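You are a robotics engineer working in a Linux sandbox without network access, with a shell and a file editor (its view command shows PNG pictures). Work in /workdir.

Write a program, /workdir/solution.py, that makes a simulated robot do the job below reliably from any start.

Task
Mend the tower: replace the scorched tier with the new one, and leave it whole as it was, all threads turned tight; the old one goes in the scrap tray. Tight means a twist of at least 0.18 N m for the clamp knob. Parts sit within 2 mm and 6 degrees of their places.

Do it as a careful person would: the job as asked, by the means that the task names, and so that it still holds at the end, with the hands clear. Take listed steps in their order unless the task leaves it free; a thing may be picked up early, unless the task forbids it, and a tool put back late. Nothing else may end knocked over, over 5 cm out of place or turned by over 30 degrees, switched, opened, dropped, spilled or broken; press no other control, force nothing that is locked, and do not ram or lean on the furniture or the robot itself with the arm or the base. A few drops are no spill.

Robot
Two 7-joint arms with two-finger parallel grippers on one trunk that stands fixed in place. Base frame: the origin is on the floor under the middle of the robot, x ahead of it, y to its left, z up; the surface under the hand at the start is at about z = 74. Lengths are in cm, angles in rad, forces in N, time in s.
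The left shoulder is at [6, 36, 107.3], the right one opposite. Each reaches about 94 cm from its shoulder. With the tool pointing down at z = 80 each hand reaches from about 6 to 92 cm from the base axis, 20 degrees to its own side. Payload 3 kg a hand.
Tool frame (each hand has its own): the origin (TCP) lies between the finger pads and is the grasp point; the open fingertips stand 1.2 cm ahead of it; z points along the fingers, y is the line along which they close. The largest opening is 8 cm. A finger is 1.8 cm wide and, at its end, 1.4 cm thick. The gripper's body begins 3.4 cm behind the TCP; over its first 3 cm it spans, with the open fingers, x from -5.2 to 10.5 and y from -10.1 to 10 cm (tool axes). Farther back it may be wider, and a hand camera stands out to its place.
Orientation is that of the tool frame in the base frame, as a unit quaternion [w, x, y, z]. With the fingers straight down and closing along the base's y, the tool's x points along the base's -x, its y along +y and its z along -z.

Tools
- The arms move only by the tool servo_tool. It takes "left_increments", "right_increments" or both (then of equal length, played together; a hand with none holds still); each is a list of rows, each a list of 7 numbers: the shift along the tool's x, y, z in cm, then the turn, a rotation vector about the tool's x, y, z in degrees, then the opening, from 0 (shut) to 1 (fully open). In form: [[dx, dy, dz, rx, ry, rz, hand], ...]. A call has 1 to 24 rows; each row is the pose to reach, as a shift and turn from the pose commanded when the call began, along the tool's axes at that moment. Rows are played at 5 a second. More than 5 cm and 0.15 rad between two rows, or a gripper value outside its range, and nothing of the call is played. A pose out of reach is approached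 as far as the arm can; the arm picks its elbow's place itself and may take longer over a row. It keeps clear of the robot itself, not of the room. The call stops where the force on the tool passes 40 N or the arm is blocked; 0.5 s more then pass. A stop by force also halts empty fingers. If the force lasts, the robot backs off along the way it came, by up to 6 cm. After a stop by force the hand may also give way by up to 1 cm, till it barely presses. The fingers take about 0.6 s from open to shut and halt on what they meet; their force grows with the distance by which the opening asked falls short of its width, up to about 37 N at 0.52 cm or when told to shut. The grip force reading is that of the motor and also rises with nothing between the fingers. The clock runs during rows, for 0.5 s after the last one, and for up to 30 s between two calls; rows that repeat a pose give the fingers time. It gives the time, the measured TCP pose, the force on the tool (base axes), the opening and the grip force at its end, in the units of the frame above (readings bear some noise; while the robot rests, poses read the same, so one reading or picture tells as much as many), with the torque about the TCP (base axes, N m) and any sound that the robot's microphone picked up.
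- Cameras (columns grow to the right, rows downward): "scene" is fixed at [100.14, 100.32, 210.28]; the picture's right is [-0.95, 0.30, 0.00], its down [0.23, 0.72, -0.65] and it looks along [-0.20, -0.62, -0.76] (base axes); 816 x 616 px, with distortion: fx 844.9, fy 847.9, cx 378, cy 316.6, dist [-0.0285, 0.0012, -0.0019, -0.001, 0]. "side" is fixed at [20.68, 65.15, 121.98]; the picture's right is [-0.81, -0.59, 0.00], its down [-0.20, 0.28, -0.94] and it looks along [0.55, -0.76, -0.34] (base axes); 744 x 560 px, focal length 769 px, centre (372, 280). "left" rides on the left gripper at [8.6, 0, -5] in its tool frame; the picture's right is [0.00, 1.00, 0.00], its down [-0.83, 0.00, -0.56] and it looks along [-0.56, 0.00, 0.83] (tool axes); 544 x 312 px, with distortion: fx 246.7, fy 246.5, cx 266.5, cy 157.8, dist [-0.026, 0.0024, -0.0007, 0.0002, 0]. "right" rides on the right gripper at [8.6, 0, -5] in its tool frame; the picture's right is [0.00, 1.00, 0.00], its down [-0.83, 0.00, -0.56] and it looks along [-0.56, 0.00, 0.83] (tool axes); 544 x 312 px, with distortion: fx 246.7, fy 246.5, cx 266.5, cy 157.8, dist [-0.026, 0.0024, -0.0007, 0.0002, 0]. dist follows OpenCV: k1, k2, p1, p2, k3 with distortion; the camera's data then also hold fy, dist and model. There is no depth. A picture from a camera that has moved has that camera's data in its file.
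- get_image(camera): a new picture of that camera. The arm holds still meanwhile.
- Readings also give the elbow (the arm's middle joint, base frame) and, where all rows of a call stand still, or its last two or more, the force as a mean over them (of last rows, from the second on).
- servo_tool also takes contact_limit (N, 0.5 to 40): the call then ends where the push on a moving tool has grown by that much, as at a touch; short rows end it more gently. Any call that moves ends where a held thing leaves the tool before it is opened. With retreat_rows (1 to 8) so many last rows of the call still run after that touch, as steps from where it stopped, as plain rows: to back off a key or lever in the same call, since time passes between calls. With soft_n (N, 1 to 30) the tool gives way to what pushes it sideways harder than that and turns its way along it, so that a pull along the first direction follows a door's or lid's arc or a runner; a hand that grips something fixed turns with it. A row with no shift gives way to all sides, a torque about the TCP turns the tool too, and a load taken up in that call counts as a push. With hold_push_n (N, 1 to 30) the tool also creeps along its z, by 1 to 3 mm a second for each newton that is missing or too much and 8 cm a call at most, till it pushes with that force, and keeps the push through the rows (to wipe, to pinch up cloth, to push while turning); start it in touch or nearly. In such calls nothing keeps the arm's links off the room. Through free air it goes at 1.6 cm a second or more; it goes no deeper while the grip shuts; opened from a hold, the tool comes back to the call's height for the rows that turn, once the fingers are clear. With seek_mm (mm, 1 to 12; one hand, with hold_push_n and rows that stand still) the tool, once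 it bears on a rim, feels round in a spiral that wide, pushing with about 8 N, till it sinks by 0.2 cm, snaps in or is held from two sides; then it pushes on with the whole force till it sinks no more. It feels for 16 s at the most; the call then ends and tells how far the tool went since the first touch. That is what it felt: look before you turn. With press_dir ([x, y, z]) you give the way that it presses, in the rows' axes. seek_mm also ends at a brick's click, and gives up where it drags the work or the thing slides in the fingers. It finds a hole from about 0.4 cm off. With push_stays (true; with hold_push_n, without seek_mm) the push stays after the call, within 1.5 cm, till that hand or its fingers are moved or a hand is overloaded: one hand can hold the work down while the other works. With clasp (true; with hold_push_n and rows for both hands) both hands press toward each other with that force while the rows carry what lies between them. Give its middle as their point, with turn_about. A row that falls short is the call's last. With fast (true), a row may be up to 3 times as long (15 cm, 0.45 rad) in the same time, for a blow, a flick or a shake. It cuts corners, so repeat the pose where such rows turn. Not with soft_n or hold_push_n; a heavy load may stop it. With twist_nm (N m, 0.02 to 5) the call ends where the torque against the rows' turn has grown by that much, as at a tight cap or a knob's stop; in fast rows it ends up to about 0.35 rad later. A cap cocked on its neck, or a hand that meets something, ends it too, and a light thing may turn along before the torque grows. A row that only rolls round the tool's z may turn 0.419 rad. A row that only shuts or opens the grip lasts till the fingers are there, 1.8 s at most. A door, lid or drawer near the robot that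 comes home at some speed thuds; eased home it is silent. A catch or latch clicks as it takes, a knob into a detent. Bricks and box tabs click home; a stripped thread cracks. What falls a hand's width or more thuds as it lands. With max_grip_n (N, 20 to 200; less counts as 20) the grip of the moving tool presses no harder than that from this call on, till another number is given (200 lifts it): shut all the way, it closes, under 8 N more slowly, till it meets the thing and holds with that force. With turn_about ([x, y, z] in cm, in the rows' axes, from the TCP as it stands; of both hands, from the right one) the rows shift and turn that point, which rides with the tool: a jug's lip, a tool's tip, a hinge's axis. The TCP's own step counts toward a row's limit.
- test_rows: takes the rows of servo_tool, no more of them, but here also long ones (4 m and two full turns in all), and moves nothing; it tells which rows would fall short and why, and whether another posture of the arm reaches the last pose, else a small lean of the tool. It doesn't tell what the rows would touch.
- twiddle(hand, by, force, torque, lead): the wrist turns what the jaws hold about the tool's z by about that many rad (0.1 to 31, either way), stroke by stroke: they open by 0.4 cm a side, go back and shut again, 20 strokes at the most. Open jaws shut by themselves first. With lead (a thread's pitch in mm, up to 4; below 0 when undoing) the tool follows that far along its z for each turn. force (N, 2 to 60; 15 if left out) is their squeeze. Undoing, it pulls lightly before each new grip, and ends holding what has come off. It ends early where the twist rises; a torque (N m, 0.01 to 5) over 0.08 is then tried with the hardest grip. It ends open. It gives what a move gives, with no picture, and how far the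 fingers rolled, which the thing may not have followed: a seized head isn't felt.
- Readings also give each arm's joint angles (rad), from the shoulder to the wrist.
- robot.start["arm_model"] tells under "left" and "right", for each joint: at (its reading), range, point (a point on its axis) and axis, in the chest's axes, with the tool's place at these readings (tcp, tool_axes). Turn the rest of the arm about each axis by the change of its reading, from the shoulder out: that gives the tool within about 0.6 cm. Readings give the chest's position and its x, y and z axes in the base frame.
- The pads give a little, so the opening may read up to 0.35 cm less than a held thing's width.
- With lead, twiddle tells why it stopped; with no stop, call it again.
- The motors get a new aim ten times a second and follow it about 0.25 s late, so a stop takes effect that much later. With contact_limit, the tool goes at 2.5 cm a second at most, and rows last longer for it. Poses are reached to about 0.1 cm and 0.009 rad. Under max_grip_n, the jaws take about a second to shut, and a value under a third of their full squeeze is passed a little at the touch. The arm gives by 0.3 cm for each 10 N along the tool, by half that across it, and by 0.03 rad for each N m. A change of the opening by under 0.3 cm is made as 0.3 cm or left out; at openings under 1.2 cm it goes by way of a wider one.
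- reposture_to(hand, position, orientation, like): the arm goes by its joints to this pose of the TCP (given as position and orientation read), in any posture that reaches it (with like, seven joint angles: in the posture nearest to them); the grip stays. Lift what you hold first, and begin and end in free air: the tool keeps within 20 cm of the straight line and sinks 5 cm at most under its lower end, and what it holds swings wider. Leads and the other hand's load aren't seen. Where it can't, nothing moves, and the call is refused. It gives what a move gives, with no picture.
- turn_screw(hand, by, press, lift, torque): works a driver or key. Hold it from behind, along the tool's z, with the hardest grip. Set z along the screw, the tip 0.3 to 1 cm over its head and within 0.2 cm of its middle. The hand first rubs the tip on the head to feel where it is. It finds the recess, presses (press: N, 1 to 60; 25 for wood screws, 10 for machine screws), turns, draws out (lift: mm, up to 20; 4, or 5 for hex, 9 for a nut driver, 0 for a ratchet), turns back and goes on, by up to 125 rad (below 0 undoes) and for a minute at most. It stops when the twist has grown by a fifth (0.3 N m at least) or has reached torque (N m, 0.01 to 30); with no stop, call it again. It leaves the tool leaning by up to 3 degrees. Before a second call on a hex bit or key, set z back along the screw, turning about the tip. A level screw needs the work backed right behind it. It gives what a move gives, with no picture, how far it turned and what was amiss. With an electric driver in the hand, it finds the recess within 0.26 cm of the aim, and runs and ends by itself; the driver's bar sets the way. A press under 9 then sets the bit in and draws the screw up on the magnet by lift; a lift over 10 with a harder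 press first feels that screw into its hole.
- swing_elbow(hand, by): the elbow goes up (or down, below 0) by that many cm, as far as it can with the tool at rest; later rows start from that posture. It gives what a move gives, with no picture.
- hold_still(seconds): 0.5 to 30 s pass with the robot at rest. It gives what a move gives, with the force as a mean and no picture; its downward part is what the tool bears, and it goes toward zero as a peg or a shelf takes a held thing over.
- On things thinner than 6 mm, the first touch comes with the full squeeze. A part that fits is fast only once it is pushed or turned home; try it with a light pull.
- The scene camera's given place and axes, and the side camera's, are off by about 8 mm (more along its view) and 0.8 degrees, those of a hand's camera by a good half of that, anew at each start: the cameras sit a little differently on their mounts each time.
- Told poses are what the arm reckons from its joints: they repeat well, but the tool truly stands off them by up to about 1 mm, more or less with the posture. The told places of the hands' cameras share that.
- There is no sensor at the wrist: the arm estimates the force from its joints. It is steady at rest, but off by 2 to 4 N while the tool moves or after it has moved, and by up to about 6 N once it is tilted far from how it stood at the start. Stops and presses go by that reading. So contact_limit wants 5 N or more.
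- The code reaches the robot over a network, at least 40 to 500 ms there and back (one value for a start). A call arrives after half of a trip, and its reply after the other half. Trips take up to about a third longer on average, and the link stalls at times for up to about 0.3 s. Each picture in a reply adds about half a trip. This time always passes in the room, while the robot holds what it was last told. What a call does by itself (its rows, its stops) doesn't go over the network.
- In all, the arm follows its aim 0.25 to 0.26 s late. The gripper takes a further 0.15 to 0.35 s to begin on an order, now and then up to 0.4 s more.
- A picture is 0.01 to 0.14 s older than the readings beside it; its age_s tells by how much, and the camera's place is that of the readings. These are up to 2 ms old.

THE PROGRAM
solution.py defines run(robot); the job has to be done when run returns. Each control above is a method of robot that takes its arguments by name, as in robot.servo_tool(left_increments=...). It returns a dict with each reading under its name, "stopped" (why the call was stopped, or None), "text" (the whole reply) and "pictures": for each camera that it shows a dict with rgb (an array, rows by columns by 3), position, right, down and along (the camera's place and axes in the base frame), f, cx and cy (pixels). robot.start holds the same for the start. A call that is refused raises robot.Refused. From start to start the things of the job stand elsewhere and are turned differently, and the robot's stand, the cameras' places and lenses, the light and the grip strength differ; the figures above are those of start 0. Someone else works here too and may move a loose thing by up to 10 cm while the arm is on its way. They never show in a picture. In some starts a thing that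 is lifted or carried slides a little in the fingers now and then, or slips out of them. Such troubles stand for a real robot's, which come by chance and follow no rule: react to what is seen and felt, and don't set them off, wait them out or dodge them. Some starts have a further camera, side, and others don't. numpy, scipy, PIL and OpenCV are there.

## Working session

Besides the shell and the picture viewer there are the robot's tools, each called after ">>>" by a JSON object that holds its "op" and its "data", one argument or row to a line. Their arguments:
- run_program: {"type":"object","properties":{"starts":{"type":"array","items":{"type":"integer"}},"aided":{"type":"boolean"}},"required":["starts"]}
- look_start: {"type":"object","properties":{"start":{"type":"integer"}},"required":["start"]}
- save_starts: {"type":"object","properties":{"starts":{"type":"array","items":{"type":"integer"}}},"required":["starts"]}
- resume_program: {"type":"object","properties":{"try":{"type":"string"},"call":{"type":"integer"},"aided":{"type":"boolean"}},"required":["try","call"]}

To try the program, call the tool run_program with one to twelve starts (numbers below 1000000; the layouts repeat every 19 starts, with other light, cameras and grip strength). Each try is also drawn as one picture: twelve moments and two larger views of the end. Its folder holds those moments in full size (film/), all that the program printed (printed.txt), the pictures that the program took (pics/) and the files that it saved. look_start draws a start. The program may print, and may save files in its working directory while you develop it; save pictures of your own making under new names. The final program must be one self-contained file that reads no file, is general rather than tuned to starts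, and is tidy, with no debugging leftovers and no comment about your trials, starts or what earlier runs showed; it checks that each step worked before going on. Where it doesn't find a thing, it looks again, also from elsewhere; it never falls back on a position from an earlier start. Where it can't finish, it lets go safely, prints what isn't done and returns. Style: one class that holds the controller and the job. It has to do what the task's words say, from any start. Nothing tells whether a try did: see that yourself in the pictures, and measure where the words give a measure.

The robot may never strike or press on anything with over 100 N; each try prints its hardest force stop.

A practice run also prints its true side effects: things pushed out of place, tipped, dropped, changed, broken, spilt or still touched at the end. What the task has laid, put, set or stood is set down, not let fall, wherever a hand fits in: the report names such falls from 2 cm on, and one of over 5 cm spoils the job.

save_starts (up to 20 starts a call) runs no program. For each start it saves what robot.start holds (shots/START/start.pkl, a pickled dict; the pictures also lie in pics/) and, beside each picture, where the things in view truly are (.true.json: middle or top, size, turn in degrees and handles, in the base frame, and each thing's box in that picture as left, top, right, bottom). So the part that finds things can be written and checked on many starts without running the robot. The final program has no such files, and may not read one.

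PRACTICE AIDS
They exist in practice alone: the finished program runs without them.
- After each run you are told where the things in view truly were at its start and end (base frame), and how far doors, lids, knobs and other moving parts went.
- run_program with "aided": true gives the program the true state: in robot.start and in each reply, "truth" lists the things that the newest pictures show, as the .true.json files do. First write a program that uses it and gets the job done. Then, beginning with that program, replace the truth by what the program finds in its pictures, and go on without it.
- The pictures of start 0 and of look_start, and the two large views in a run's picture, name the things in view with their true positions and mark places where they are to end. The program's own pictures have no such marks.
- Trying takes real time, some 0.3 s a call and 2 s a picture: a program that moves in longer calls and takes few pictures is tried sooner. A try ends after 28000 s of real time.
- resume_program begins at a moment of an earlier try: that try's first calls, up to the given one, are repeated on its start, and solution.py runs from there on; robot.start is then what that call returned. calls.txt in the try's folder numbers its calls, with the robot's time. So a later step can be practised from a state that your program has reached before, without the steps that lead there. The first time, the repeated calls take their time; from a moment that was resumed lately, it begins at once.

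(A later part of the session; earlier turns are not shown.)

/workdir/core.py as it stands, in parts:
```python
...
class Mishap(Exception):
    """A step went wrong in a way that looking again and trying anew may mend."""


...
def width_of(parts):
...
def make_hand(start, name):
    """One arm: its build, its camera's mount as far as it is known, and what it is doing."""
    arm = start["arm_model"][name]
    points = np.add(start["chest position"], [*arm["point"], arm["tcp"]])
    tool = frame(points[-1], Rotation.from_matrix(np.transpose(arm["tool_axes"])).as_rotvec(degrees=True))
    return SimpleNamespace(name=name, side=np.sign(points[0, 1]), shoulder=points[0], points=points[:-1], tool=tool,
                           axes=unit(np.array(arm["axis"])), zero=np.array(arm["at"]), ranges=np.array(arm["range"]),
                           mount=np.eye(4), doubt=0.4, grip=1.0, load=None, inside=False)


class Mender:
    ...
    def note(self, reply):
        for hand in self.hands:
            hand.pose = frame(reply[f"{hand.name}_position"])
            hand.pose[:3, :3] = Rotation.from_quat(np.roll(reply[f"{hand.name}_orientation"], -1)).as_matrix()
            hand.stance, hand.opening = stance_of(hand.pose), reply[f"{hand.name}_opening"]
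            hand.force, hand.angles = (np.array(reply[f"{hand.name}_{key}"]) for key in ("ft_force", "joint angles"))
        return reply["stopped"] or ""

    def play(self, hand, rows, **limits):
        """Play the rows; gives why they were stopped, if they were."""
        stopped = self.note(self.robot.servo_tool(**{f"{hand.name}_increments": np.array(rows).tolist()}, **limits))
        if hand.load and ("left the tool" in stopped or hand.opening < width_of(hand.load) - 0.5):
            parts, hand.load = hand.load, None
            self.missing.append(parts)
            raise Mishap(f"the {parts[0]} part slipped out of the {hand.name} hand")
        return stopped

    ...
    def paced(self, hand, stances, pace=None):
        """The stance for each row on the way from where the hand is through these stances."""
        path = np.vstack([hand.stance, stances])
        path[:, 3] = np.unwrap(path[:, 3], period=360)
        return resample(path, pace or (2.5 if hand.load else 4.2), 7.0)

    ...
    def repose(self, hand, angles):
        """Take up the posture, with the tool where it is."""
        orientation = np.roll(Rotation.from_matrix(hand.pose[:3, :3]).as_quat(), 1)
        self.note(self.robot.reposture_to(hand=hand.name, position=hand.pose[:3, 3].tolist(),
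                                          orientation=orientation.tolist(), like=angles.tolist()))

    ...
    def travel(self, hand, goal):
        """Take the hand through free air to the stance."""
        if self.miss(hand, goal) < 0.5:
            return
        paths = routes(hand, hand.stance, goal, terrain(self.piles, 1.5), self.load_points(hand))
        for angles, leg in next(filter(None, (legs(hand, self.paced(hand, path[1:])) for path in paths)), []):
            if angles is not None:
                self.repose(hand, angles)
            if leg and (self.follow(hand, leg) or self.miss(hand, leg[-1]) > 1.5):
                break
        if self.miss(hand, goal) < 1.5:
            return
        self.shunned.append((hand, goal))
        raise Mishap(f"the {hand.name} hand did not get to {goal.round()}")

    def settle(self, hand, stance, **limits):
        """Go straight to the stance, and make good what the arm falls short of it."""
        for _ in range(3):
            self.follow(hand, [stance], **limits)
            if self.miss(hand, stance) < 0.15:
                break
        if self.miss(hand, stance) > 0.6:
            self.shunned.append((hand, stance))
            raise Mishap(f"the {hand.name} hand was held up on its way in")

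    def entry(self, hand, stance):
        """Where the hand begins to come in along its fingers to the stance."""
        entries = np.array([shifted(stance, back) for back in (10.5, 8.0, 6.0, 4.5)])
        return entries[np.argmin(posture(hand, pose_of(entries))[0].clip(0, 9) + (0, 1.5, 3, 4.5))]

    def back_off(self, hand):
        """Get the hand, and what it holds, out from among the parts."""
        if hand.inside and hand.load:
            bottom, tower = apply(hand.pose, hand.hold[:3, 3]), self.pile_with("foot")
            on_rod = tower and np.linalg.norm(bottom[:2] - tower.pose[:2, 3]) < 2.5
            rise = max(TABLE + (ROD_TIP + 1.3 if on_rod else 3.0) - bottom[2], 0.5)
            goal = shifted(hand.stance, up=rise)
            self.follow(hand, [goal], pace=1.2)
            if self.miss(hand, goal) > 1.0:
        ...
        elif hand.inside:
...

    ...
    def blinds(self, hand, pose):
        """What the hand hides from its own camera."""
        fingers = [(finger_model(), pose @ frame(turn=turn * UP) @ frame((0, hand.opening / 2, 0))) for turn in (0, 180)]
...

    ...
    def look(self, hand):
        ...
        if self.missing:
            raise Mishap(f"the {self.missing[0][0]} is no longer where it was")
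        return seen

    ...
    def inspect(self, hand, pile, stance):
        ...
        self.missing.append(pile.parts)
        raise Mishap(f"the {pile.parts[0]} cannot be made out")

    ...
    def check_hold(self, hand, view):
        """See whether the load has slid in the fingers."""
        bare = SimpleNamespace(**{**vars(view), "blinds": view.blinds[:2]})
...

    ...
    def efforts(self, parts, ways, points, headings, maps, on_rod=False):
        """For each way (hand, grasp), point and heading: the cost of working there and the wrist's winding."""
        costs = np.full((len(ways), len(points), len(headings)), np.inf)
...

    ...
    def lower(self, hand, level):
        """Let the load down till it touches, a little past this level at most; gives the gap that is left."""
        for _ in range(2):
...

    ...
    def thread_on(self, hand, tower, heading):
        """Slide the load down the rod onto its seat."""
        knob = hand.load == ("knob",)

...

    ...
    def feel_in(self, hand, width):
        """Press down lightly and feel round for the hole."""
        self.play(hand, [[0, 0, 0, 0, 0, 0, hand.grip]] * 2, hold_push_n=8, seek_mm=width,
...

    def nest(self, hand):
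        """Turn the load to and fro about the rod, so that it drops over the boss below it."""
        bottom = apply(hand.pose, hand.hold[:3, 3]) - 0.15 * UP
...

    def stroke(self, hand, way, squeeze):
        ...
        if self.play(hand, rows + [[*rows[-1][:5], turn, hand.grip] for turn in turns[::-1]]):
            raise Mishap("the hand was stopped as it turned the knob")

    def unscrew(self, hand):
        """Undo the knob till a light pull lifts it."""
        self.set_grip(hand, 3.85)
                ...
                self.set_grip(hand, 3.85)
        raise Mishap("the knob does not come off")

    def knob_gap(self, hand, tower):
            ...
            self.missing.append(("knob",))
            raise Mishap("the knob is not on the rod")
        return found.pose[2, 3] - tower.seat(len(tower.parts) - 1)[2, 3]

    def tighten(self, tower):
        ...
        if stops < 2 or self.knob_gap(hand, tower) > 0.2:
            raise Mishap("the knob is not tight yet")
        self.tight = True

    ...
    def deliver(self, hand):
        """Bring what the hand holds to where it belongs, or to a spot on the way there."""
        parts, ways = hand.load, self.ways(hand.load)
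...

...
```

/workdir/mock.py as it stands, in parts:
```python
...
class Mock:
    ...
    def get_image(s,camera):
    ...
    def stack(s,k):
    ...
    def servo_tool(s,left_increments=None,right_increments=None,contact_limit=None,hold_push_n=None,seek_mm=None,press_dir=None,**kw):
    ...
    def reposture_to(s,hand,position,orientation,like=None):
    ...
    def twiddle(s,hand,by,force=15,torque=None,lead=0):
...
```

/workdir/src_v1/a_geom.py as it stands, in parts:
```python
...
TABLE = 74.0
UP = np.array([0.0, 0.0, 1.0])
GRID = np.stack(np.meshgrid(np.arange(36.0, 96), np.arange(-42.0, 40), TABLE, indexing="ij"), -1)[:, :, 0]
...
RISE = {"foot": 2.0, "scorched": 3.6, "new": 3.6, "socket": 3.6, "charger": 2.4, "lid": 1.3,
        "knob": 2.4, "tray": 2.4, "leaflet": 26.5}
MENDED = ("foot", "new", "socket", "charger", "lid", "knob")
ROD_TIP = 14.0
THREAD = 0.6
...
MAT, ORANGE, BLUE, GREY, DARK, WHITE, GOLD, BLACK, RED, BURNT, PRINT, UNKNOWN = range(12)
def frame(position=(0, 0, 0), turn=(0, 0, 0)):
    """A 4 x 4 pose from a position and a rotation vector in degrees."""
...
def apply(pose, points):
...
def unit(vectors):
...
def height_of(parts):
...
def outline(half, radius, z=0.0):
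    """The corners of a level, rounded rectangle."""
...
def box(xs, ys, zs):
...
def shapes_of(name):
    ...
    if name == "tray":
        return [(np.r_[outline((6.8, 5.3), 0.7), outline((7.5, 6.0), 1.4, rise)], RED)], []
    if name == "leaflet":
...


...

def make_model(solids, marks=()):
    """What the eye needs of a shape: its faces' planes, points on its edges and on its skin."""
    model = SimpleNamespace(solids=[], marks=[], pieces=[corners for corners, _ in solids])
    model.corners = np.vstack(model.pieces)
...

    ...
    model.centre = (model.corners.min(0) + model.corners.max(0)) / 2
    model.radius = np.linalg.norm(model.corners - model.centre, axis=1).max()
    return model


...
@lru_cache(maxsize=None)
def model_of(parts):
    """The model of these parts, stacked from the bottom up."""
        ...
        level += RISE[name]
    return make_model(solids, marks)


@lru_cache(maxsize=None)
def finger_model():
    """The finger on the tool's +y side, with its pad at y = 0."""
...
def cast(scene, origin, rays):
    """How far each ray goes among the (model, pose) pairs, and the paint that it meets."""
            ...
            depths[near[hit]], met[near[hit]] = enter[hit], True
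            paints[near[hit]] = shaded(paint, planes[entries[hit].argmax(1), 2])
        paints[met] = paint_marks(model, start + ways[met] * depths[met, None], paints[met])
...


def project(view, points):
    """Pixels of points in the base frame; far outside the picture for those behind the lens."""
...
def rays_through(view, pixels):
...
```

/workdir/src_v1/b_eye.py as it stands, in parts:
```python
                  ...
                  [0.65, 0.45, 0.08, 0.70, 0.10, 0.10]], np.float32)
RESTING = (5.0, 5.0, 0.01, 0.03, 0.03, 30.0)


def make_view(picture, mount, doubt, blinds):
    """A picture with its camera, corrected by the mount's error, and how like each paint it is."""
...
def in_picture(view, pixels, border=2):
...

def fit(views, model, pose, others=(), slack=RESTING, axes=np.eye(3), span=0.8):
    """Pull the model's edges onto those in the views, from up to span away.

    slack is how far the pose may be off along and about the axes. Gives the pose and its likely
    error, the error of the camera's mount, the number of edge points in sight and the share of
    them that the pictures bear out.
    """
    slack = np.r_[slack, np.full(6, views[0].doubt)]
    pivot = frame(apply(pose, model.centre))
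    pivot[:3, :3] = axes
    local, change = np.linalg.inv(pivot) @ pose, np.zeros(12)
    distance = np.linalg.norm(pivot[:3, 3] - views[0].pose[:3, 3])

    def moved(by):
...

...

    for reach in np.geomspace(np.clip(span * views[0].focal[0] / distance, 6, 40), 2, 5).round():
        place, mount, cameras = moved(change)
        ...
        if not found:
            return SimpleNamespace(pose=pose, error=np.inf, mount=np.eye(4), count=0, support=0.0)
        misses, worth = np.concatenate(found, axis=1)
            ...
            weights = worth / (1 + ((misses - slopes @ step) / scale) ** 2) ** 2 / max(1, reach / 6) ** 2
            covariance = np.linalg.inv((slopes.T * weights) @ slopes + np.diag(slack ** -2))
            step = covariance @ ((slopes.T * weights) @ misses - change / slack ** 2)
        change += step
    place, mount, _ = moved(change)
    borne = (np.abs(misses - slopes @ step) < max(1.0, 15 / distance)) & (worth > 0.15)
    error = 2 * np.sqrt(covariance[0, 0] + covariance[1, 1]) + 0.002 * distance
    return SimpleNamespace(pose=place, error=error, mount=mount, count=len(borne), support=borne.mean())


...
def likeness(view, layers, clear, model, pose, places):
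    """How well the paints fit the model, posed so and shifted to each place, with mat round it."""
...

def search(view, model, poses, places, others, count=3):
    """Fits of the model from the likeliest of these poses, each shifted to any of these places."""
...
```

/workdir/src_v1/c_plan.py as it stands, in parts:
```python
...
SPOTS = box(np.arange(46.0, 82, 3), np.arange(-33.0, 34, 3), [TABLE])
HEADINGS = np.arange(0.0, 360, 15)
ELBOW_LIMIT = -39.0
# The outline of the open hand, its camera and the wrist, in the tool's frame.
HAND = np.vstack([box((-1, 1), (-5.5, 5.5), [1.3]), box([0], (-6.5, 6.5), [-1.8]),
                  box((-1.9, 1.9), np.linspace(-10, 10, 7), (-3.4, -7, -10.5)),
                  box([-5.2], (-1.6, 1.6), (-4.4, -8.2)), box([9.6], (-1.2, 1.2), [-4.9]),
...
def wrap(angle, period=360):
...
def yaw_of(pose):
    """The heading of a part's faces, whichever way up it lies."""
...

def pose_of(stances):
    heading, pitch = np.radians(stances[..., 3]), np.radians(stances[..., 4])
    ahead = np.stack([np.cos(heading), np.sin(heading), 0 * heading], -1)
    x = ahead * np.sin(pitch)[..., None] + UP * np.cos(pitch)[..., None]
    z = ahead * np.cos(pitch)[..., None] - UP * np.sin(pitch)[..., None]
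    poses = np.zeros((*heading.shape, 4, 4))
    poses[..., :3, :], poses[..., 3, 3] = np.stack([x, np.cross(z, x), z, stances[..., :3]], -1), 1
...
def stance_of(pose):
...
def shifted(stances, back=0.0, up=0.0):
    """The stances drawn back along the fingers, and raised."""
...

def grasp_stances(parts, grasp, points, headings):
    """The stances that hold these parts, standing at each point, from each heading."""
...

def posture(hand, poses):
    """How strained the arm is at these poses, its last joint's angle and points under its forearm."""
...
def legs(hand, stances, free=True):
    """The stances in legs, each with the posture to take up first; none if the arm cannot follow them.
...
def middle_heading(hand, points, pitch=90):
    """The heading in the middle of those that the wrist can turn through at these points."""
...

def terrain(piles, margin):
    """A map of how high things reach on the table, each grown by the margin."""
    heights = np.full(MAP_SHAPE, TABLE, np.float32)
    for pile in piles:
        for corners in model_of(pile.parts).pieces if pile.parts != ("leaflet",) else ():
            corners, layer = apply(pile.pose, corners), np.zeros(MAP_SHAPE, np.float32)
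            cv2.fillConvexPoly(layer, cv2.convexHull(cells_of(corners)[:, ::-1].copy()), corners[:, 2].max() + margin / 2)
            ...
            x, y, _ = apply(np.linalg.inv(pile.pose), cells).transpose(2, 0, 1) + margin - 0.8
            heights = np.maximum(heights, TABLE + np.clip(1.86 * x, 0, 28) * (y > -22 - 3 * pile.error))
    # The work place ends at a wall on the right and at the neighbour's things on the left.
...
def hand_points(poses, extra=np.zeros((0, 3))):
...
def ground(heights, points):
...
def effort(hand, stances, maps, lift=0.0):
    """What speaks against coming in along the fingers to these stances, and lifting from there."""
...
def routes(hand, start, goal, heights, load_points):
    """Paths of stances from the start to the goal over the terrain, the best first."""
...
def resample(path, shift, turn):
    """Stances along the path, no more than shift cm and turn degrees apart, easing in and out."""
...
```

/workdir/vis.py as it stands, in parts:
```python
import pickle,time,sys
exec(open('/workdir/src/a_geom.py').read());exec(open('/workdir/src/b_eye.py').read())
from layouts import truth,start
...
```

```bash
cd /workdir && cat > solution.py <<'E'
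import numpy as np
def run(robot):
    def tr():
        t={x['name']:x for x in robot.get_image(camera='left')['truth'] if 'centre' in x}
        return 'foot %d rel %d'%(t['tower foot']['yaw'],(t['clamp knob']['yaw']-t['tower foot']['yaw'])%360)
    def go(rows,**k):
        r=robot.servo_tool(left_increments=rows,**k)
        if 'crack' in r['text']: print('CRACK')
        return r
    def turn(a,g,**k): return go([[0,0,0,0,0,x,g] for x in np.linspace(0,a,int(abs(a)/10)+3)[1:]],**k)
    def hand(g): return go([[0,0,0,0,0,0,g]])
    g=2.15/8
    print('start',tr())
    hand(g);turn(-60,g);hand(.48);turn(-60,.48);print('undone',tr())
    T=[turn(8,.48)['left_torque'][2] for _ in range(8)];print('free',T,np.mean(T));turn(-64,.48)
    for s in(.06,.12,.2,.3,.4,.55):
        w=(2.9-s)/8;f=hand(w)['left_finger_force'];o=[]
        for _ in range(6):
            r=turn(12,w);o.append((r['left_torque'][2],r['left_finger_force']))
        print('s',s,'f',f,'T',[x[0] for x in o],'%.2f %.1f'%tuple(np.mean(o[2:],0)),tr());hand(.48);turn(-72,.48)
    for tq in(.12,.18,.22,.27,.33):
        hand(g);turn(-60,g);hand(.48);turn(60,.48);a=tr()
        r=robot.twiddle(hand='left',by=2.5,force=20,torque=tq,lead=1.0);b=tr()
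        r2=robot.twiddle(hand='left',by=1,force=20,torque=tq,lead=1.0)
        print('tq',tq,a,'->',b,r['fingers rolled'],(r['stopped'] or '')[-20:],'->',tr(),r2['fingers rolled'])
        hand(.48)
    print(r['text'])
E
```

```text
(no output)
```

>>> {"op": "resume_program", "data": {
  "try": "019_start22",
  "call": 197,
  "aided": true
}}

```text
start 22: the program ran to its end; ended at 824 s after 125 calls; force stops 0; side effects: none; picture: runs/021_start22/film.png
truly, at the start (base frame, cm): tower foot middle [55.1, 0.6, 81.0], turned -121.0 degrees; new tier middle [49.8, -16.3, 76.0], turned -125.0 degrees; socket tier middle [55.1, 0.6, 81.6], turned -121.0 degrees; charger tier middle [55.1, 0.6, 84.6], turned -121.0 degrees; tower lid middle [55.1, 0.6, 86.2], turned -121.0 degrees; clamp knob middle [55.1, 0.6, 88.1], turned -121.0 degrees; scorched tier middle [55.1, 0.6, 78.0], turned -121.0 degrees; scrap tray top [69.5, -26.0, 74.4], turned -90.0 degrees; scrap tray middle [69.5, -26.0, 75.2], turned -90.0 degrees
truly, at the end (base frame, cm): tower foot middle [54.8, 0.7, 81.0], turned -123.0 degrees; new tier middle [54.8, 0.7, 78.0], turned -122.0 degrees; socket tier middle [54.9, 0.7, 81.6], turned -122.0 degrees; charger tier middle [54.9, 0.6, 84.6], turned -121.0 degrees; tower lid middle [54.8, 0.7, 86.2], turned -122.0 degrees; clamp knob middle [54.8, 0.7, 88.1], turned -60.0 degrees; scorched tier middle [69.6, -26.0, 76.4], turned -90.0 degrees; scrap tray top [69.5, -26.0, 74.4], turned -90.0 degrees; scrap tray middle [69.5, -26.0, 75.2], turned -90.0 degrees; tower leaflet middle [91.0, -2.7, 87.3], turned -92.0 degrees
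start foot -121 rel 70
undone foot -119 rel 128
free [0.1, 0.26, 0.06, 0.06, 0.1, -0.02, 0.08, 0.06] 0.0875
s 0.06 f 4.5 T [-0.1, 0.04, 0.02, 0.09, -0.01, 0.18] 0.07 5.0 foot -119 rel 111
s 0.12 f 7.2 T [0.24, -0.01, 0.06, 0.04, 0.03, 0.08] 0.05 7.8 foot -120 rel 94
s 0.2 f 12.3 T [0.14, 0.11, 0.1, -0.05, 0.12, -0.02] 0.04 12.7 foot -121 rel 78
s 0.3 f 15.0 T [0.16, 0.08, 0.01, 0.3, 0.34, 0.27] 0.23 18.2 foot -122 rel 69
s 0.4 f 22.5 T [0.19, 0.15, 0.3, 0.2, 0.07, 0.13] 0.18 22.4 foot -122 rel 64
s 0.55 f 30.5 T [0.14, 0.31, 0.23, 0.21, 0.46, 0.15] 0.26 30.9 foot -125 rel 57
tq 0.12 foot -125 rel 57 -> foot -125 rel 58 0.0 the torque asked for -> foot -125 rel 58 0.0
tq 0.18 foot -123 rel 114 -> foot -123 rel 91 0.314 the torque asked for -> foot -123 rel 82 0.017
tq 0.22 foot -123 rel 142 -> foot -123 rel 84 0.82 the torque asked for -> foot -123 rel 80 0.035
tq 0.27 foot -123 rel 140 -> foot -123 rel 66 1.815 the torque asked for -> foot -123 rel 66 0.035
tq 0.33 foot -123 rel 125 -> foot -123 rel 64 2.496  -> foot -123 rel 63 0.995
time: 813.2
left_position: [54.72, 0.73, 88.67]
left_orientation: [-0.002, 1.0, 0.027, -0.001]
left_ft_force: [1.9, 2.0, 0.5]
left_mean force: [1.82, 0.34, 0.33]
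left_torque: [-0.09, 0.1, -0.08]
left_opening: 4.53
left_finger_force: 0.1
left_joint angles: [0.543, 0.408, 0.087, 2.021, -0.054, 0.719, -2.424]
left_elbow: [22.79, 25.01, 132.98]
right_position: [52.01, -33.08, 115.88]
right_orientation: [0.001, -0.609, 0.793, 0.0]
right_ft_force: [-1.8, -0.7, 0.6]
right_mean force: [-1.47, -0.41, 0.29]
right_torque: [-0.22, -0.1, -0.08]
right_opening: 4.65
right_finger_force: 0.1
right_joint angles: [0.332, -0.323, -0.237, 2.18, -0.079, 1.276, -1.182]
right_elbow: [4.4, -38.59, 139.8]
chest position: [-0.0, 0.0, 107.29]
chest axes: [[1.0, 0.0, 0.0], [0.0, 1.0, 0.0], [0.0, 0.0, 1.0]]
fingers rolled: 2.496
strokes: 2
```

```bash
cd /workdir && cat > solution.py <<'E'
import numpy as np
def run(robot):
    H='right'
    def tr():
        t={x['name']:x for x in robot.get_image(camera=H)['truth'] if 'centre' in x}
        return 'foot %d rel %d'%(t['tower foot']['yaw'],(t['clamp knob']['yaw']-t['tower foot']['yaw']+180)%360-180)
    def go(rows,**k):
        r=robot.servo_tool(**{H+'_increments':rows},**k)
        if 'crack' in r['text']: print('CRACK')
        return r
    def turn(a,g,**k): return go([[0,0,0,0,0,x,g] for x in np.linspace(0,a,int(abs(a)/10)+3)[1:]],**k)
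    def hand(g): return go([[0,0,0,0,0,0,g]])
    g=2.15/8
    turn(120,.48)
    print('start',tr())
    for s in(.12,.2,.3,.4,.55,.75):
        w=(2.9-s)/8;f=hand(w)[H+'_finger_force'];r=turn(-30,w)
        print('undo s',s,f,r[H+'_finger_force'],r[H+'_torque'][2],tr());hand(.48);turn(30,.48)
    for tq in(.18,.22,.27,.30):
        r=robot.twiddle(hand=H,by=4,force=20,torque=tq,lead=1.0)
        print('tq',tq,tr(),r['fingers rolled'],(r['stopped'] or '')[-20:])
    hand(.48)
    for i in range(3):
        hand(g);go([[0,0,0,0,0,0,g]]*4,hold_push_n=10);r=turn(30,g,hold_push_n=10);print('hard+press',r[H+'_finger_force'],r[H+'_torque'][2],r[H+'_position'],tr());hand(.48);turn(-30,.48)
    hand(0);r=turn(40,0);print('shut',r[H+'_finger_force'],r[H+'_torque'][2],tr());hand(.48)
E
```

```text
(no output)
```

>>> {"op": "resume_program", "data": {
  "try": "019_start22",
  "call": 14,
  "aided": true
}}

```text
start 22: the program ran to its end; ended at 221 s after 63 calls; force stops 0; side effects: tw lid is still touched; picture: runs/022_start22/film.png
truly, at the start (base frame, cm): tower foot middle [55.1, 0.6, 81.0], turned -121.0 degrees; new tier middle [49.8, -16.3, 76.0], turned -125.0 degrees; socket tier middle [55.1, 0.6, 81.6], turned -121.0 degrees; charger tier middle [55.1, 0.6, 84.6], turned -121.0 degrees; tower lid middle [55.1, 0.6, 86.2], turned -121.0 degrees; clamp knob middle [55.1, 0.6, 88.1], turned -121.0 degrees; scorched tier middle [55.1, 0.6, 78.0], turned -121.0 degrees; scrap tray top [69.5, -26.0, 74.4], turned -90.0 degrees; scrap tray middle [69.5, -26.0, 75.2], turned -90.0 degrees
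truly, at the end (base frame, cm): tower foot middle [55.2, 0.7, 81.0], turned -136.0 degrees; new tier middle [49.8, -16.3, 76.0], turned -125.0 degrees; socket tier middle [55.2, 0.8, 81.6], turned -136.0 degrees; charger tier middle [55.2, 0.8, 84.6], turned -136.0 degrees; tower lid middle [55.2, 0.8, 86.2], turned -136.0 degrees; clamp knob middle [55.2, 0.7, 88.1], turned 123.0 degrees; scorched tier middle [55.2, 0.8, 78.0], turned -136.0 degrees; scrap tray top [69.5, -26.0, 74.4], turned -90.0 degrees; scrap tray middle [69.5, -26.0, 75.2], turned -90.0 degrees; tower leaflet middle [91.0, -2.7, 87.3], turned -92.0 degrees; thin pin middle [57.0, 51.0, 77.7], turned -90.0 degrees; thin pin middle [57.0, 54.0, 77.7], turned -90.0 degrees; thick earth pin middle [57.0, 57.0, 77.7], turned -90.0 degrees
start foot -121 rel 0
undo s 0.12 7.1 6.8 -0.04 foot -121 rel 27
undo s 0.2 11.4 11.3 -0.13 foot -121 rel 57
undo s 0.3 18.5 18.9 0.12 foot -121 rel 87
undo s 0.4 23.3 22.6 -0.12 foot -121 rel 117
undo s 0.55 30.8 31.0 -0.08 foot -121 rel 147
undo s 0.75 38.2 38.6 -0.04 foot -121 rel 177
tq 0.18 foot -121 rel -17 3.264 the torque asked for
tq 0.22 foot -121 rel -28 0.035 the torque asked for
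tq 0.27 foot -121 rel -35 0.035 the torque asked for
tq 0.3 foot -122 rel -31 2.339 the torque asked for
hard+press 37.7 0.41 [55.05, 0.59, 88.75] foot -122 rel -55
hard+press 38.2 0.55 [55.07, 0.62, 88.27] foot -122 rel -69
hard+press 38.9 0.45 [55.05, 0.6, 88.07] foot -128 rel -86
shut 39.3 0.6 foot -136 rel -101
```

```bash
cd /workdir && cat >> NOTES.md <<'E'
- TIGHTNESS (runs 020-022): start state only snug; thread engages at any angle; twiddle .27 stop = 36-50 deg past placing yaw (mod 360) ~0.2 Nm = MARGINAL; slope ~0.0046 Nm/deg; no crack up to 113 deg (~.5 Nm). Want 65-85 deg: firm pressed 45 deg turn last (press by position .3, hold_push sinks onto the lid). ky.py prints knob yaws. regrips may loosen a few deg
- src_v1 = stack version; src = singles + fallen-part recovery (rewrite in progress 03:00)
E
python3 - <<'E'
s=open('/workdir/src/a_geom.py').read()
def rep(a,b):
    global s
    assert a in s,a
    s=s.replace(a,b)
rep('''"knob": 2.4, "tray": 2.4, "leaflet": 26.5}''','''"knob": 2.4, "tray": 2.2, "leaflet": 26.5}''')
rep('''outline((6.8, 5.3), 0.7)''','''outline((7.2, 5.7), 1.1)''')
rep('''def make_model(solids, marks=()):
    """What the eye needs of a shape: its faces' planes, points on its edges and on its skin."""
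    model = SimpleNamespace(solids=[], marks=[], pieces=[corners for corners, _ in solids])''','''def make_model(solids, marks=(), tolerance=0.06):
    """What the eye needs of a shape: its faces' planes, points on its edges and on its skin."""
    model = SimpleNamespace(solids=[], marks=[], pieces=[corners for corners, _ in solids], tolerance=tolerance)''')
rep('''    model.radius = np.linalg.norm(model.corners - model.centre, axis=1).max()
''','')
rep('def model_of(parts):','def model_of(*parts):')
rep('''    return make_model(solids, marks)

''','''    return make_model(solids, marks, {"tray": 0.18, "knob": 0.1}.get(parts[0], 0.06))


def resting(model, tilt):
    """The model's pose when it lies on the origin, tipped by the tilt toward x."""
    pose = frame(turn=(0, tilt, 0)) @ frame(-model.centre)
    pose[2, 3] -= apply(pose, model.corners)[:, 2].min()
    return pose

''')
rep('planes[entries[hit].argmax(1), 2])','planes[entries[hit].argmax(1), :3] @ pose[2, :3])')
open('/workdir/src/a_geom.py','w').write(s)

s=open('/workdir/src/b_eye.py').read()
rep('''RESTING = (5.0, 5.0, 0.01, 0.03, 0.03, 30.0)
''','''# How far a pose may be off along and about its axes: of a thing that lies flat, anyhow, or in the fingers.
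RESTING = (5.0, 5.0, 0.01, 0.03, 0.03, 30.0)
LEANING = (5.0, 5.0, 0.8, 15.0, 15.0, 30.0)
HELD = (0.6, 0.1, 0.6, 2.0, 6.0, 2.0)
''')
rep('''def fit(views, model, pose, others=(), slack=RESTING, axes=np.eye(3), span=0.8):
    """Pull the model's edges onto those in the views, from up to span away.

    slack is how far the pose may be off along and about the axes. Gives the pose and its likely
    error, the error of the camera's mount, the number of edge points in sight and the share of
    them that the pictures bear out.
    """
    slack = np.r_[slack, np.full(6, views[0].doubt)]
    pivot = frame(apply(pose, model.centre))
    pivot[:3, :3] = axes
    local, change = np.linalg.inv(pivot) @ pose, np.zeros(12)
    distance = np.linalg.norm(pivot[:3, 3] - views[0].pose[:3, 3])
''','''def fit(views, model, pose, others=(), slack=RESTING, axes=np.eye(3)):
    """Pull the model's edges onto those in one camera's views.

    Gives the pose and its likely error, the error of the camera's mount, the number of edge points
    in sight and the share of them that the pictures bear out.
    """
    leeway = np.r_[slack, np.full(6, views[0].doubt)]
    pivot = frame(apply(pose, model.centre))
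    pivot[:3, :3] = axes
    local, change = np.linalg.inv(pivot) @ pose, np.zeros(12)
    distance = np.linalg.norm(pivot[:3, 3] - views[0].pose[:3, 3])
    span, tolerance = np.multiply((0.7 + 3 * views[0].doubt, model.tolerance), views[0].focal[0] / distance)
''')
rep('np.geomspace(np.clip(span * views[0].focal[0] / distance, 6, 40), 2, 5).round()','np.geomspace(np.clip(span, 6, 40), max(2, 1.3 * tolerance), 5).round()')
rep('SimpleNamespace(pose=pose, error=np.inf,','SimpleNamespace(pose=pose, slack=slack, error=np.inf,')
rep('np.diag(slack ** -2)','np.diag(leeway ** -2)')
rep('change / slack ** 2','change / leeway ** 2')
rep('max(1.0, 15 / distance)','max(1.0, tolerance)')
rep('SimpleNamespace(pose=place, error=error,','SimpleNamespace(pose=place, slack=slack, error=error,')
i=s.index('def search(')
s=s[:i]+'''def unexplained(view, scene):
    """A mask of the picture, 0 where the hand or a thing of the scene is seen."""
    rows, columns = np.mgrid[1:view.size[1]:3, 1:view.size[0]:3]
    rays = rays_through(view, np.c_[columns.ravel(), rows.ravel()])
    hidden = np.isfinite(cast(view.blinds, view.pose[:3, 3], rays)[0])
    paints = cast(scene, view.pose[:3, 3], rays)[1]
    like = view.like[np.minimum(paints, PRINT), rows.ravel(), columns.ravel()]
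    known = hidden | (paints >= PRINT) | ((paints != MAT) & (like > 0.2))
    return cv2.resize(np.float32(~known).reshape(rows.shape), tuple(view.size), interpolation=cv2.INTER_NEAREST)


def likely_poses(view, clear, model, poses, places, count=3):
    """The likeliest of these poses of the model, each shifted to any of these places."""
    places = places[in_picture(view, project(view, places + apply(poses[0], model.centre)), -10)]
    if not len(places):
        return []
    size = int(np.clip(200 / (view.pose[2, 3] - TABLE), 3, 13)) | 1
    soft = [cv2.blur(layer, (3, 3)) for layer in view.like]
    wide = [cv2.dilate(layer, np.ones((size, size))) for layer in soft]
    wide[MAT], wide[RED], wide[PRINT] = soft[MAT], soft[RED], soft[PRINT]
    scores = np.max([likeness(view, wide, clear, model, pose, places) for pose in poses[::3]], axis=0)
    nearby, found = box(np.linspace(-1.2, 1.2, 7), np.linspace(-1.2, 1.2, 7), [0]), []
    while len(found) < count and scores.max() > 0:
        place = places[scores.argmax()]
        scores[np.linalg.norm(places - place, axis=1) < 3] = -1
        fine = np.array([likeness(view, soft, clear, model, pose, place + nearby) for pose in poses])
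        k, spot = np.unravel_index(fine.argmax(), fine.shape)
        found.append(frame(place + nearby[spot]) @ poses[k])
    return found


def trusted(found, least=40):
    return found.count >= least and found.support >= 0.68


def merit(found):
    """How much speaks for a fit; a pose that is flat and upright needs less."""
    doubt = 0.08 * (found.slack is LEANING) + 0.03 * (found.pose[2, 2] < 0.9)
    return (found.support - 0.5 - doubt) * np.sqrt(found.count)
'''
open('/workdir/src/b_eye.py','w').write(s)

s=open('/workdir/src/c_plan.py').read()
rep('''HAND = np.vstack([box((-1, 1), (-5.5, 5.5), [1.3]), box([0], (-6.5, 6.5), [-1.8]),
''','''HAND = np.vstack([box((-1, 1), (-5.5, 5.5), [1.3]), box([0], (-6.5, 6.5), [-1.8]), box([0], [0], [-3.4]),
''')
rep('''ELBOW_LIMIT = -39.0
''','''ELBOW_LIMIT = -39.0
# The range of pitches at which the hand clears the table, with the tool this high above it.
FLATTEST, STEEPEST, LOWEST = 36.0, 125.0, 1.8
''')
rep('''def pose_of(stances):
    heading, pitch = np.radians(stances[..., 3]), np.radians(stances[..., 4])
    ahead = np.stack([np.cos(heading), np.sin(heading), 0 * heading], -1)
''','''def toward(headings):
    return np.stack([np.cos(np.radians(headings)), np.sin(np.radians(headings)), 0 * headings], -1)


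def tilt_of(pose, heading):
    """How far a part is tipped from upright toward the heading."""
    return np.degrees(np.arctan2(toward(heading) @ pose[:3, 2], pose[2, 2]))


def pose_of(stances):
    ahead, pitch = toward(stances[..., 3]), np.radians(stances[..., 4])
''')
rep('np.zeros((*heading.shape, 4, 4))','np.zeros((*pitch.shape, 4, 4))')
i,j=s.index('def grasp_stances('),s.index('def posture(')
s=s[:i]+'''def width_of(name):
    return 2.9 if name == "knob" else 5.37


def grasps_for(name, on_rod):
    """The grasps (pitch, height over the underside) that suit an upright part, with their drawbacks."""
    if name == "knob":
        return {(90, 2.0): 0.0, **({} if on_rod else {(105, 2.0): 2.0, (75, 2.0): 2.0})}
    if name in ("lid", "charger"):
        height = 1.5 if name == "lid" else 2.1
        return {(90, height): 0.0, (105, height + 0.15): 2.0, (75, height + 0.15): 2.0}
    return {(30, 2.7): 0.0, (40, 2.9): 1.0, **({} if on_rod else {(90, 2.7): 0.0, (110, 2.7): 0.5, (70, 2.7): 0.5})}


def grasp_stances(grasp, points, headings):
    """The stances that hold a part, standing at each point, from each heading."""
    pitch, height = grasp
    stances = np.zeros((len(points), len(headings), 5)) + (0, 0, height, 0, pitch)
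    stances[..., :3] += points[:, None] - 1.0 * (pitch < 45) * toward(headings)
    stances[..., 3] = headings
    return stances


def righting_grasps(name, pose):
    """Stances that hold a fallen part, each with the tilt at which it can be set down and its drawback."""
    model, headings, found = model_of(name), yaw_of(pose) + HEADINGS, []
    centre, corners = apply(pose, model.centre), apply(pose, model.corners)
    across = np.abs(toward(headings + 90) @ pose[:3, :3])
    askew = np.degrees(np.arcsin(across[:, 2]) if name == "knob" else np.arccos(across[:, :2].max(1).clip(0, 1)))
    for k, tilt, share in product(np.flatnonzero(askew < askew.min() + 10), (0, 90, -90, 180), np.linspace(0, 1, 5)):
        swing = wrap(tilt - tilt_of(pose, headings[k]))
        if abs(swing) < 105:
            swing = np.clip(swing, FLATTEST - STEEPEST, STEEPEST - FLATTEST)
            pitch = FLATTEST - min(swing, 0) + share * (STEEPEST - FLATTEST - abs(swing))
            later_up = UP * np.cos(np.radians(swing)) - toward(headings[k]) * np.sin(np.radians(swing))
            point = centre + max(corners[:, 2].min() + LOWEST - centre[2], 0) * UP
            point += max(LOWEST - ((point - corners) @ later_up).max(), 0) * later_up
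            stance = np.r_[point, headings[k], pitch]
            depth = -apply(np.linalg.inv(pose_of(stance)), corners)[:, 2].min()
            found.append((shifted(stance, max(depth - 2.8, 0)), tilt, abs(tilt) / 9 + askew[k] / 5 + abs(share - 0.5)))
    return found


'''+s[j:]
rep('''def terrain(piles, margin):''','''def terrain(things, margin):''')
rep('''    for pile in piles:
        for corners in model_of(pile.parts).pieces if pile.parts != ("leaflet",) else ():
            corners, layer = apply(pile.pose, corners),''','''    for thing in things:
        for corners in thing.model.pieces if thing.name != "leaflet" else ():
            corners, layer = apply(thing.pose, corners),''')
rep('''    for pile in piles:
        if pile.parts == ("leaflet",):
            x, y, _ = apply(np.linalg.inv(pile.pose), cells)''','''    for thing in things:
        if thing.name == "leaflet":
            x, y, _ = apply(np.linalg.inv(thing.pose), cells)''')
rep('3 * pile.error','3 * thing.error')
open('/workdir/src/c_plan.py','w').write(s)
E
cat > src/d_job.py <<'E'


STROKE = 252.0
PITCH = 0.1
PARKED = {"left": (44, 42, 118, 110, 90), "right": (52, -33, 116, -105, 90)}
OVERVIEWS = ((46, 14, 112, 180, 90), (60, 20, 108, 120, 90), (60, 0, 106, 180, 90), (48, 4, 104, 250, 90),
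             (44, 26, 102, 180, 90))


class Mishap(Exception):
    """A step went wrong in a way that looking again and trying anew may mend."""


class Thing:
    """A loose part, the tray, the leaflet, or the foot with the parts on its rod; and where it was last seen."""

    def __init__(self, parts, pose=None, error=0.3):
        self.name, self.parts, self.pose, self.error, self.slack = parts[0], parts, pose, error, RESTING
        self.loose, self.least = self.name not in ("foot", "tray", "leaflet"), 15 if self.name == "knob" else 30

    @property
    def model(self):
        return model_of(*self.parts)

    def seat(self, level=-1):
        """The pose of the part at this level, or of the topmost."""
        return self.pose @ frame(height_of(self.parts[:level]) * UP)

    def centre(self):
        """The middle of the topmost part."""
        return apply(self.seat(), model_of(self.parts[-1]).centre)

    def standing(self):
        return self.slack is RESTING and self.pose[2, 2] > 0.99 and self.pose[2, 3] < TABLE + 0.6

    def turn_from(self, heading):
        """How far its faces are turned from this heading."""
        return 0.0 if self.parts[-1] == "knob" else wrap(yaw_of(self.pose) - heading, 90)


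def make_hand(start, name):
    """One arm: its build, its camera's mount as far as it is known, and what it is doing."""
    arm = start["arm_model"][name]
    points = np.add(start["chest position"], [*arm["point"], arm["tcp"]])
    tool = frame(points[-1], Rotation.from_matrix(np.transpose(arm["tool_axes"])).as_rotvec(degrees=True))
    return SimpleNamespace(name=name, side=np.sign(points[0, 1]), shoulder=points[0], points=points[:-1], tool=tool,
                           axes=unit(np.array(arm["axis"])), zero=np.array(arm["at"]), ranges=np.array(arm["range"]),
                           mount=np.eye(4), doubt=0.4, grip=1.0, load=None, inside=False)


class Mender:
    """Controls both arms and does the job, moving one part at a time."""

    def __init__(self, robot):
        self.robot = robot
        self.hands = [make_hand(robot.start, name) for name in ("left", "right")]
        self.tower, self.tray = Thing(("foot", "scorched", *MENDED[2:])), Thing(("tray",))
        self.things, self.missing = [], [self.tower, self.tray, Thing(("new",)), Thing(("leaflet",))]
        self.shunned, self.tight = [], False
        self.note(robot.start)

    # Moving

    def note(self, reply):
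        for hand in self.hands:
            hand.pose = frame(reply[f"{hand.name}_position"])
            hand.pose[:3, :3] = Rotation.from_quat(np.roll(reply[f"{hand.name}_orientation"], -1)).as_matrix()
            hand.stance, hand.opening = stance_of(hand.pose), reply[f"{hand.name}_opening"]
            hand.force, hand.angles = (np.array(reply[f"{hand.name}_{key}"]) for key in ("ft_force", "joint angles"))
        return reply["stopped"] or ""

    def play(self, hand, rows, **limits):
        """Play the rows; gives why they were stopped, if they were."""
        stopped = self.note(self.robot.servo_tool(**{f"{hand.name}_increments": np.array(rows).tolist()}, **limits))
        if hand.load and ("left the tool" in stopped or hand.opening < width_of(hand.load) - 0.5):
            dropped = Thing((hand.load,), frame((*self.sole(hand)[:2], TABLE), hand.stance[3] * UP))
            hand.load = None
            self.lose(dropped, f"slipped out of the {hand.name} hand")
        return stopped

    def rows_to(self, hand, stances):
        steps = np.linalg.inv(hand.pose) @ pose_of(np.asarray(stances))
        turns = Rotation.from_matrix(steps[:, :3, :3]).as_rotvec(degrees=True)
        return np.c_[steps[:, :3, 3], turns, np.full(len(steps), hand.grip)]

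    def paced(self, hand, stances, pace=None):
        """The stance for each row on the way from where the hand is through these stances."""
        path = np.vstack([hand.stance, stances])
        path[:, 3] = np.unwrap(path[:, 3], period=360)
        return resample(path, pace or (2.5 if hand.load else 4.2), 7.0)

    def follow(self, hand, stances, pace=None, **limits):
        stances = self.paced(hand, stances, pace)
        for first in range(0, len(stances), 24):
            stopped = self.play(hand, self.rows_to(hand, stances[first:first + 24]), **limits)
            if stopped or self.miss(hand, stances[first:first + 24][-1]) > 1.5:
                break
        return stopped

    def miss(self, hand, stance):
        return np.linalg.norm(hand.stance[:3] - stance[:3]) + 0.15 * np.abs(wrap(hand.stance[3:] - stance[3:])).sum()

    def shun(self, hand, stance, trouble):
        """Give the stance up, and keep away from it in later plans."""
        self.shunned.append((hand, stance))
        raise Mishap(f"the {hand.name} hand {trouble}")

    def check_reach(self, hand, *stances):
        if not legs(hand, self.paced(hand, stances), free=False):
            self.shun(hand, stances[0], "cannot reach in that way")

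    def repose(self, hand, angles):
        """Take up the posture, with the tool where it is."""
        orientation = np.roll(Rotation.from_matrix(hand.pose[:3, :3]).as_quat(), 1)
        self.note(self.robot.reposture_to(hand=hand.name, position=hand.pose[:3, 3].tolist(),
                                          orientation=orientation.tolist(), like=angles.tolist()))

    def set_grip(self, hand, width):
        if abs(hand.grip - width / 8) > 0.01:
            hand.grip = width / 8
            self.play(hand, [[0, 0, 0, 0, 0, 0, hand.grip]])

    def load_points(self, hand):
        if not hand.load:
            return np.zeros((0, 3))
        corners = model_of(hand.load).corners
        return apply(hand.hold, box(*np.linspace(corners.min(0), corners.max(0), 3).T))

    def travel(self, hand, goal):
        """Take the hand through free air to the stance."""
        if self.miss(hand, goal) < 0.5:
            return
        paths = routes(hand, hand.stance, goal, terrain(self.obstacles(), 1.5), self.load_points(hand))
        for angles, leg in next(filter(None, (legs(hand, self.paced(hand, path[1:])) for path in paths)), []):
            if angles is not None:
                self.repose(hand, angles)
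            if leg and (self.follow(hand, leg) or self.miss(hand, leg[-1]) > 1.5):
                break
        if self.miss(hand, goal) > 1.5:
            self.shun(hand, goal, "did not get where it was going")

    def settle(self, hand, stance, **limits):
        """Go straight to the stance, and make good what the arm falls short of it."""
        for _ in range(3):
            self.follow(hand, [stance], **limits)
            if self.miss(hand, stance) < 0.15:
                break
        if self.miss(hand, stance) > 0.6:
            self.shun(hand, stance, "was held up on its way in")

    def entry(self, hand, stance):
        """Where the hand begins to come in along its fingers to the stance."""
        entries = np.array([shifted(stance, back) for back in (10.5, 8.0, 6.0, 4.5)])
        return entries[np.argmin(posture(hand, pose_of(entries))[0].clip(0, 9) + (0, 1.5, 3, 4.5))]

    def clearance(self, points):
        """How far a part with these corners has to rise to be clear of the table, or of the rod."""
        on_rod = np.linalg.norm(points[:, :2].mean(0) - self.tower.pose[:2, 3]) < 2.5
        return max(TABLE + (ROD_TIP + 1.3 if on_rod else 3.0) - points[:, 2].min(), 1.0)

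    def back_off(self, hand):
        """Get the hand, and what it holds, out from among the parts."""
        if hand.inside and hand.load:
            goal = shifted(hand.stance, up=self.clearance(apply(hand.pose, self.load_points(hand))))
            self.follow(hand, [goal], pace=1.2)
            if self.miss(hand, goal) > 0.9:
                raise Mishap(f"the {hand.load} part does not come up")
        elif hand.inside:
            self.set_grip(hand, min(hand.opening + 1.8, 8.0))
            self.follow(hand, [self.entry(hand, hand.stance)], pace=2.5)
        hand.inside = False

    def park(self, hand):
        self.travel(hand, np.array(PARKED[hand.name], float))

    def make_room(self, hand):
        self.park(self.hands[hand is self.hands[0]])

    # Seeing

    def named(self, name):
        return next((thing for thing in self.things if thing.name == name), None)

    def obstacles(self, *without):
        return [thing for thing in self.things + self.missing if thing.pose is not None and thing not in without]

    def scene(self, without=None):
        return [(thing.model, thing.pose) for thing in self.things if thing is not without]

    def lose(self, thing, how):
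        """Note that the thing has to be looked for; a loose part may lie anyhow now."""
        self.things = [other for other in self.things if other is not thing]
        self.missing.append(thing)
        thing.slack = LEANING if thing.loose else RESTING
        raise Mishap(f"the {thing.name} part {how}")

    def blinds(self, hand, pose):
        """What the hand hides from its own camera."""
        fingers = [(finger_model(), pose @ frame(turn=turn * UP) @ frame((0, hand.opening / 2, 0))) for turn in (0, 180)]
        return fingers + ([(model_of(hand.load), pose @ hand.hold)] if hand.load else [])

    def view(self, hand, reply=None):
        picture = (reply or self.robot.get_image(camera=hand.name))["pictures"][hand.name]
        hand.view = make_view(picture, hand.mount, hand.doubt, self.blinds(hand, hand.pose))
        hand.lens = np.linalg.inv(hand.pose) @ hand.view.pose
        return hand.view

    def look(self, hand):
        """Take a picture and bring all that it shows up to date; gives each thing's fit."""
        view = self.view(hand)
        if hand.load:
            self.check_hold(hand, view)
        return {thing: self.refresh(view, thing) for thing in self.things}

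    def refresh(self, view, thing):
        found = fit([view], thing.model, thing.pose, self.scene(thing), thing.slack)
        if found.count >= thing.least and found.support < 0.55 and thing.slack is RESTING and thing.name != "leaflet":
            found = self.seek([view], thing, 13) or found
        thing.error = min(thing.error + 0.01, max(thing.error, 0.2))
        shift = np.linalg.norm(found.pose[:3, 3] - thing.pose[:3, 3])
        if trusted(found, thing.least) and (found.error < thing.error or shift > 2 * found.error + 0.05):
            thing.pose, thing.error = found.pose, found.error
        return found

    def watch(self, hand, thing, limit):
        """Look, and make sure that the thing has not moved by more than the limit; gives whether it was seen well."""
        before, yaw = thing.centre(), yaw_of(thing.pose)
        found = self.look(hand)[thing]
        if found.count >= thing.least and found.support < 0.3:
            self.lose(thing, "is no longer where it was")
        if np.linalg.norm(thing.centre() - before) > limit or abs(thing.turn_from(yaw)) > 10:
            raise Mishap(f"the {thing.name} part has been moved")
        return trusted(found, thing.least) and found.error < 0.35 + 3 * hand.doubt

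    def places_for(self, thing, radius):
        """Where the thing may be: on the table, and if it has fallen, on other things or on the rod."""
        places = GRID[30 if thing.name == "leaflet" else 0:].reshape(-1, 3)
        if thing.pose is not None:
            places = places[np.linalg.norm(places[:, :2] - thing.pose[:2, 3], axis=1) < radius]
        places = places[ground(terrain([other for other in self.things if other.name == "leaflet" and other is not thing], 0),
                               places) == TABLE]
        if thing.slack is RESTING:
            return places
        places[:, 2] = ground(terrain([other for other in self.things if other is not self.tray], 0), places)
        return np.r_[places, apply(self.tower.pose, box([0], [0], np.arange(height_of(self.tower.parts), ROD_TIP)))]

    def seek(self, views, thing, radius=np.inf):
        """The best fit of the thing in the views, within the radius of where it was; None if none is good."""
        model, scene, places = thing.model, self.scene(thing), self.places_for(thing, radius)
        turns = {"leaflet": range(-12, 13, 3), "tray": range(0, 180, 10), "knob": [0]}.get(thing.name, range(0, 90, 10))
        lies, starts = [[frame(turn=turn * UP) for turn in turns]], []
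        if thing.slack is LEANING:
            lies += [[pose @ resting(model, 180) for pose in lies[0]],
                     [frame(turn=turn * UP) @ resting(model, 90) for turn in HEADINGS]]
            starts = [thing.pose, self.tower.seat(len(self.tower.parts)) @ frame(THREAD * (thing.name == "knob") * UP)]
        for view in views:
            clear = unexplained(view, scene)
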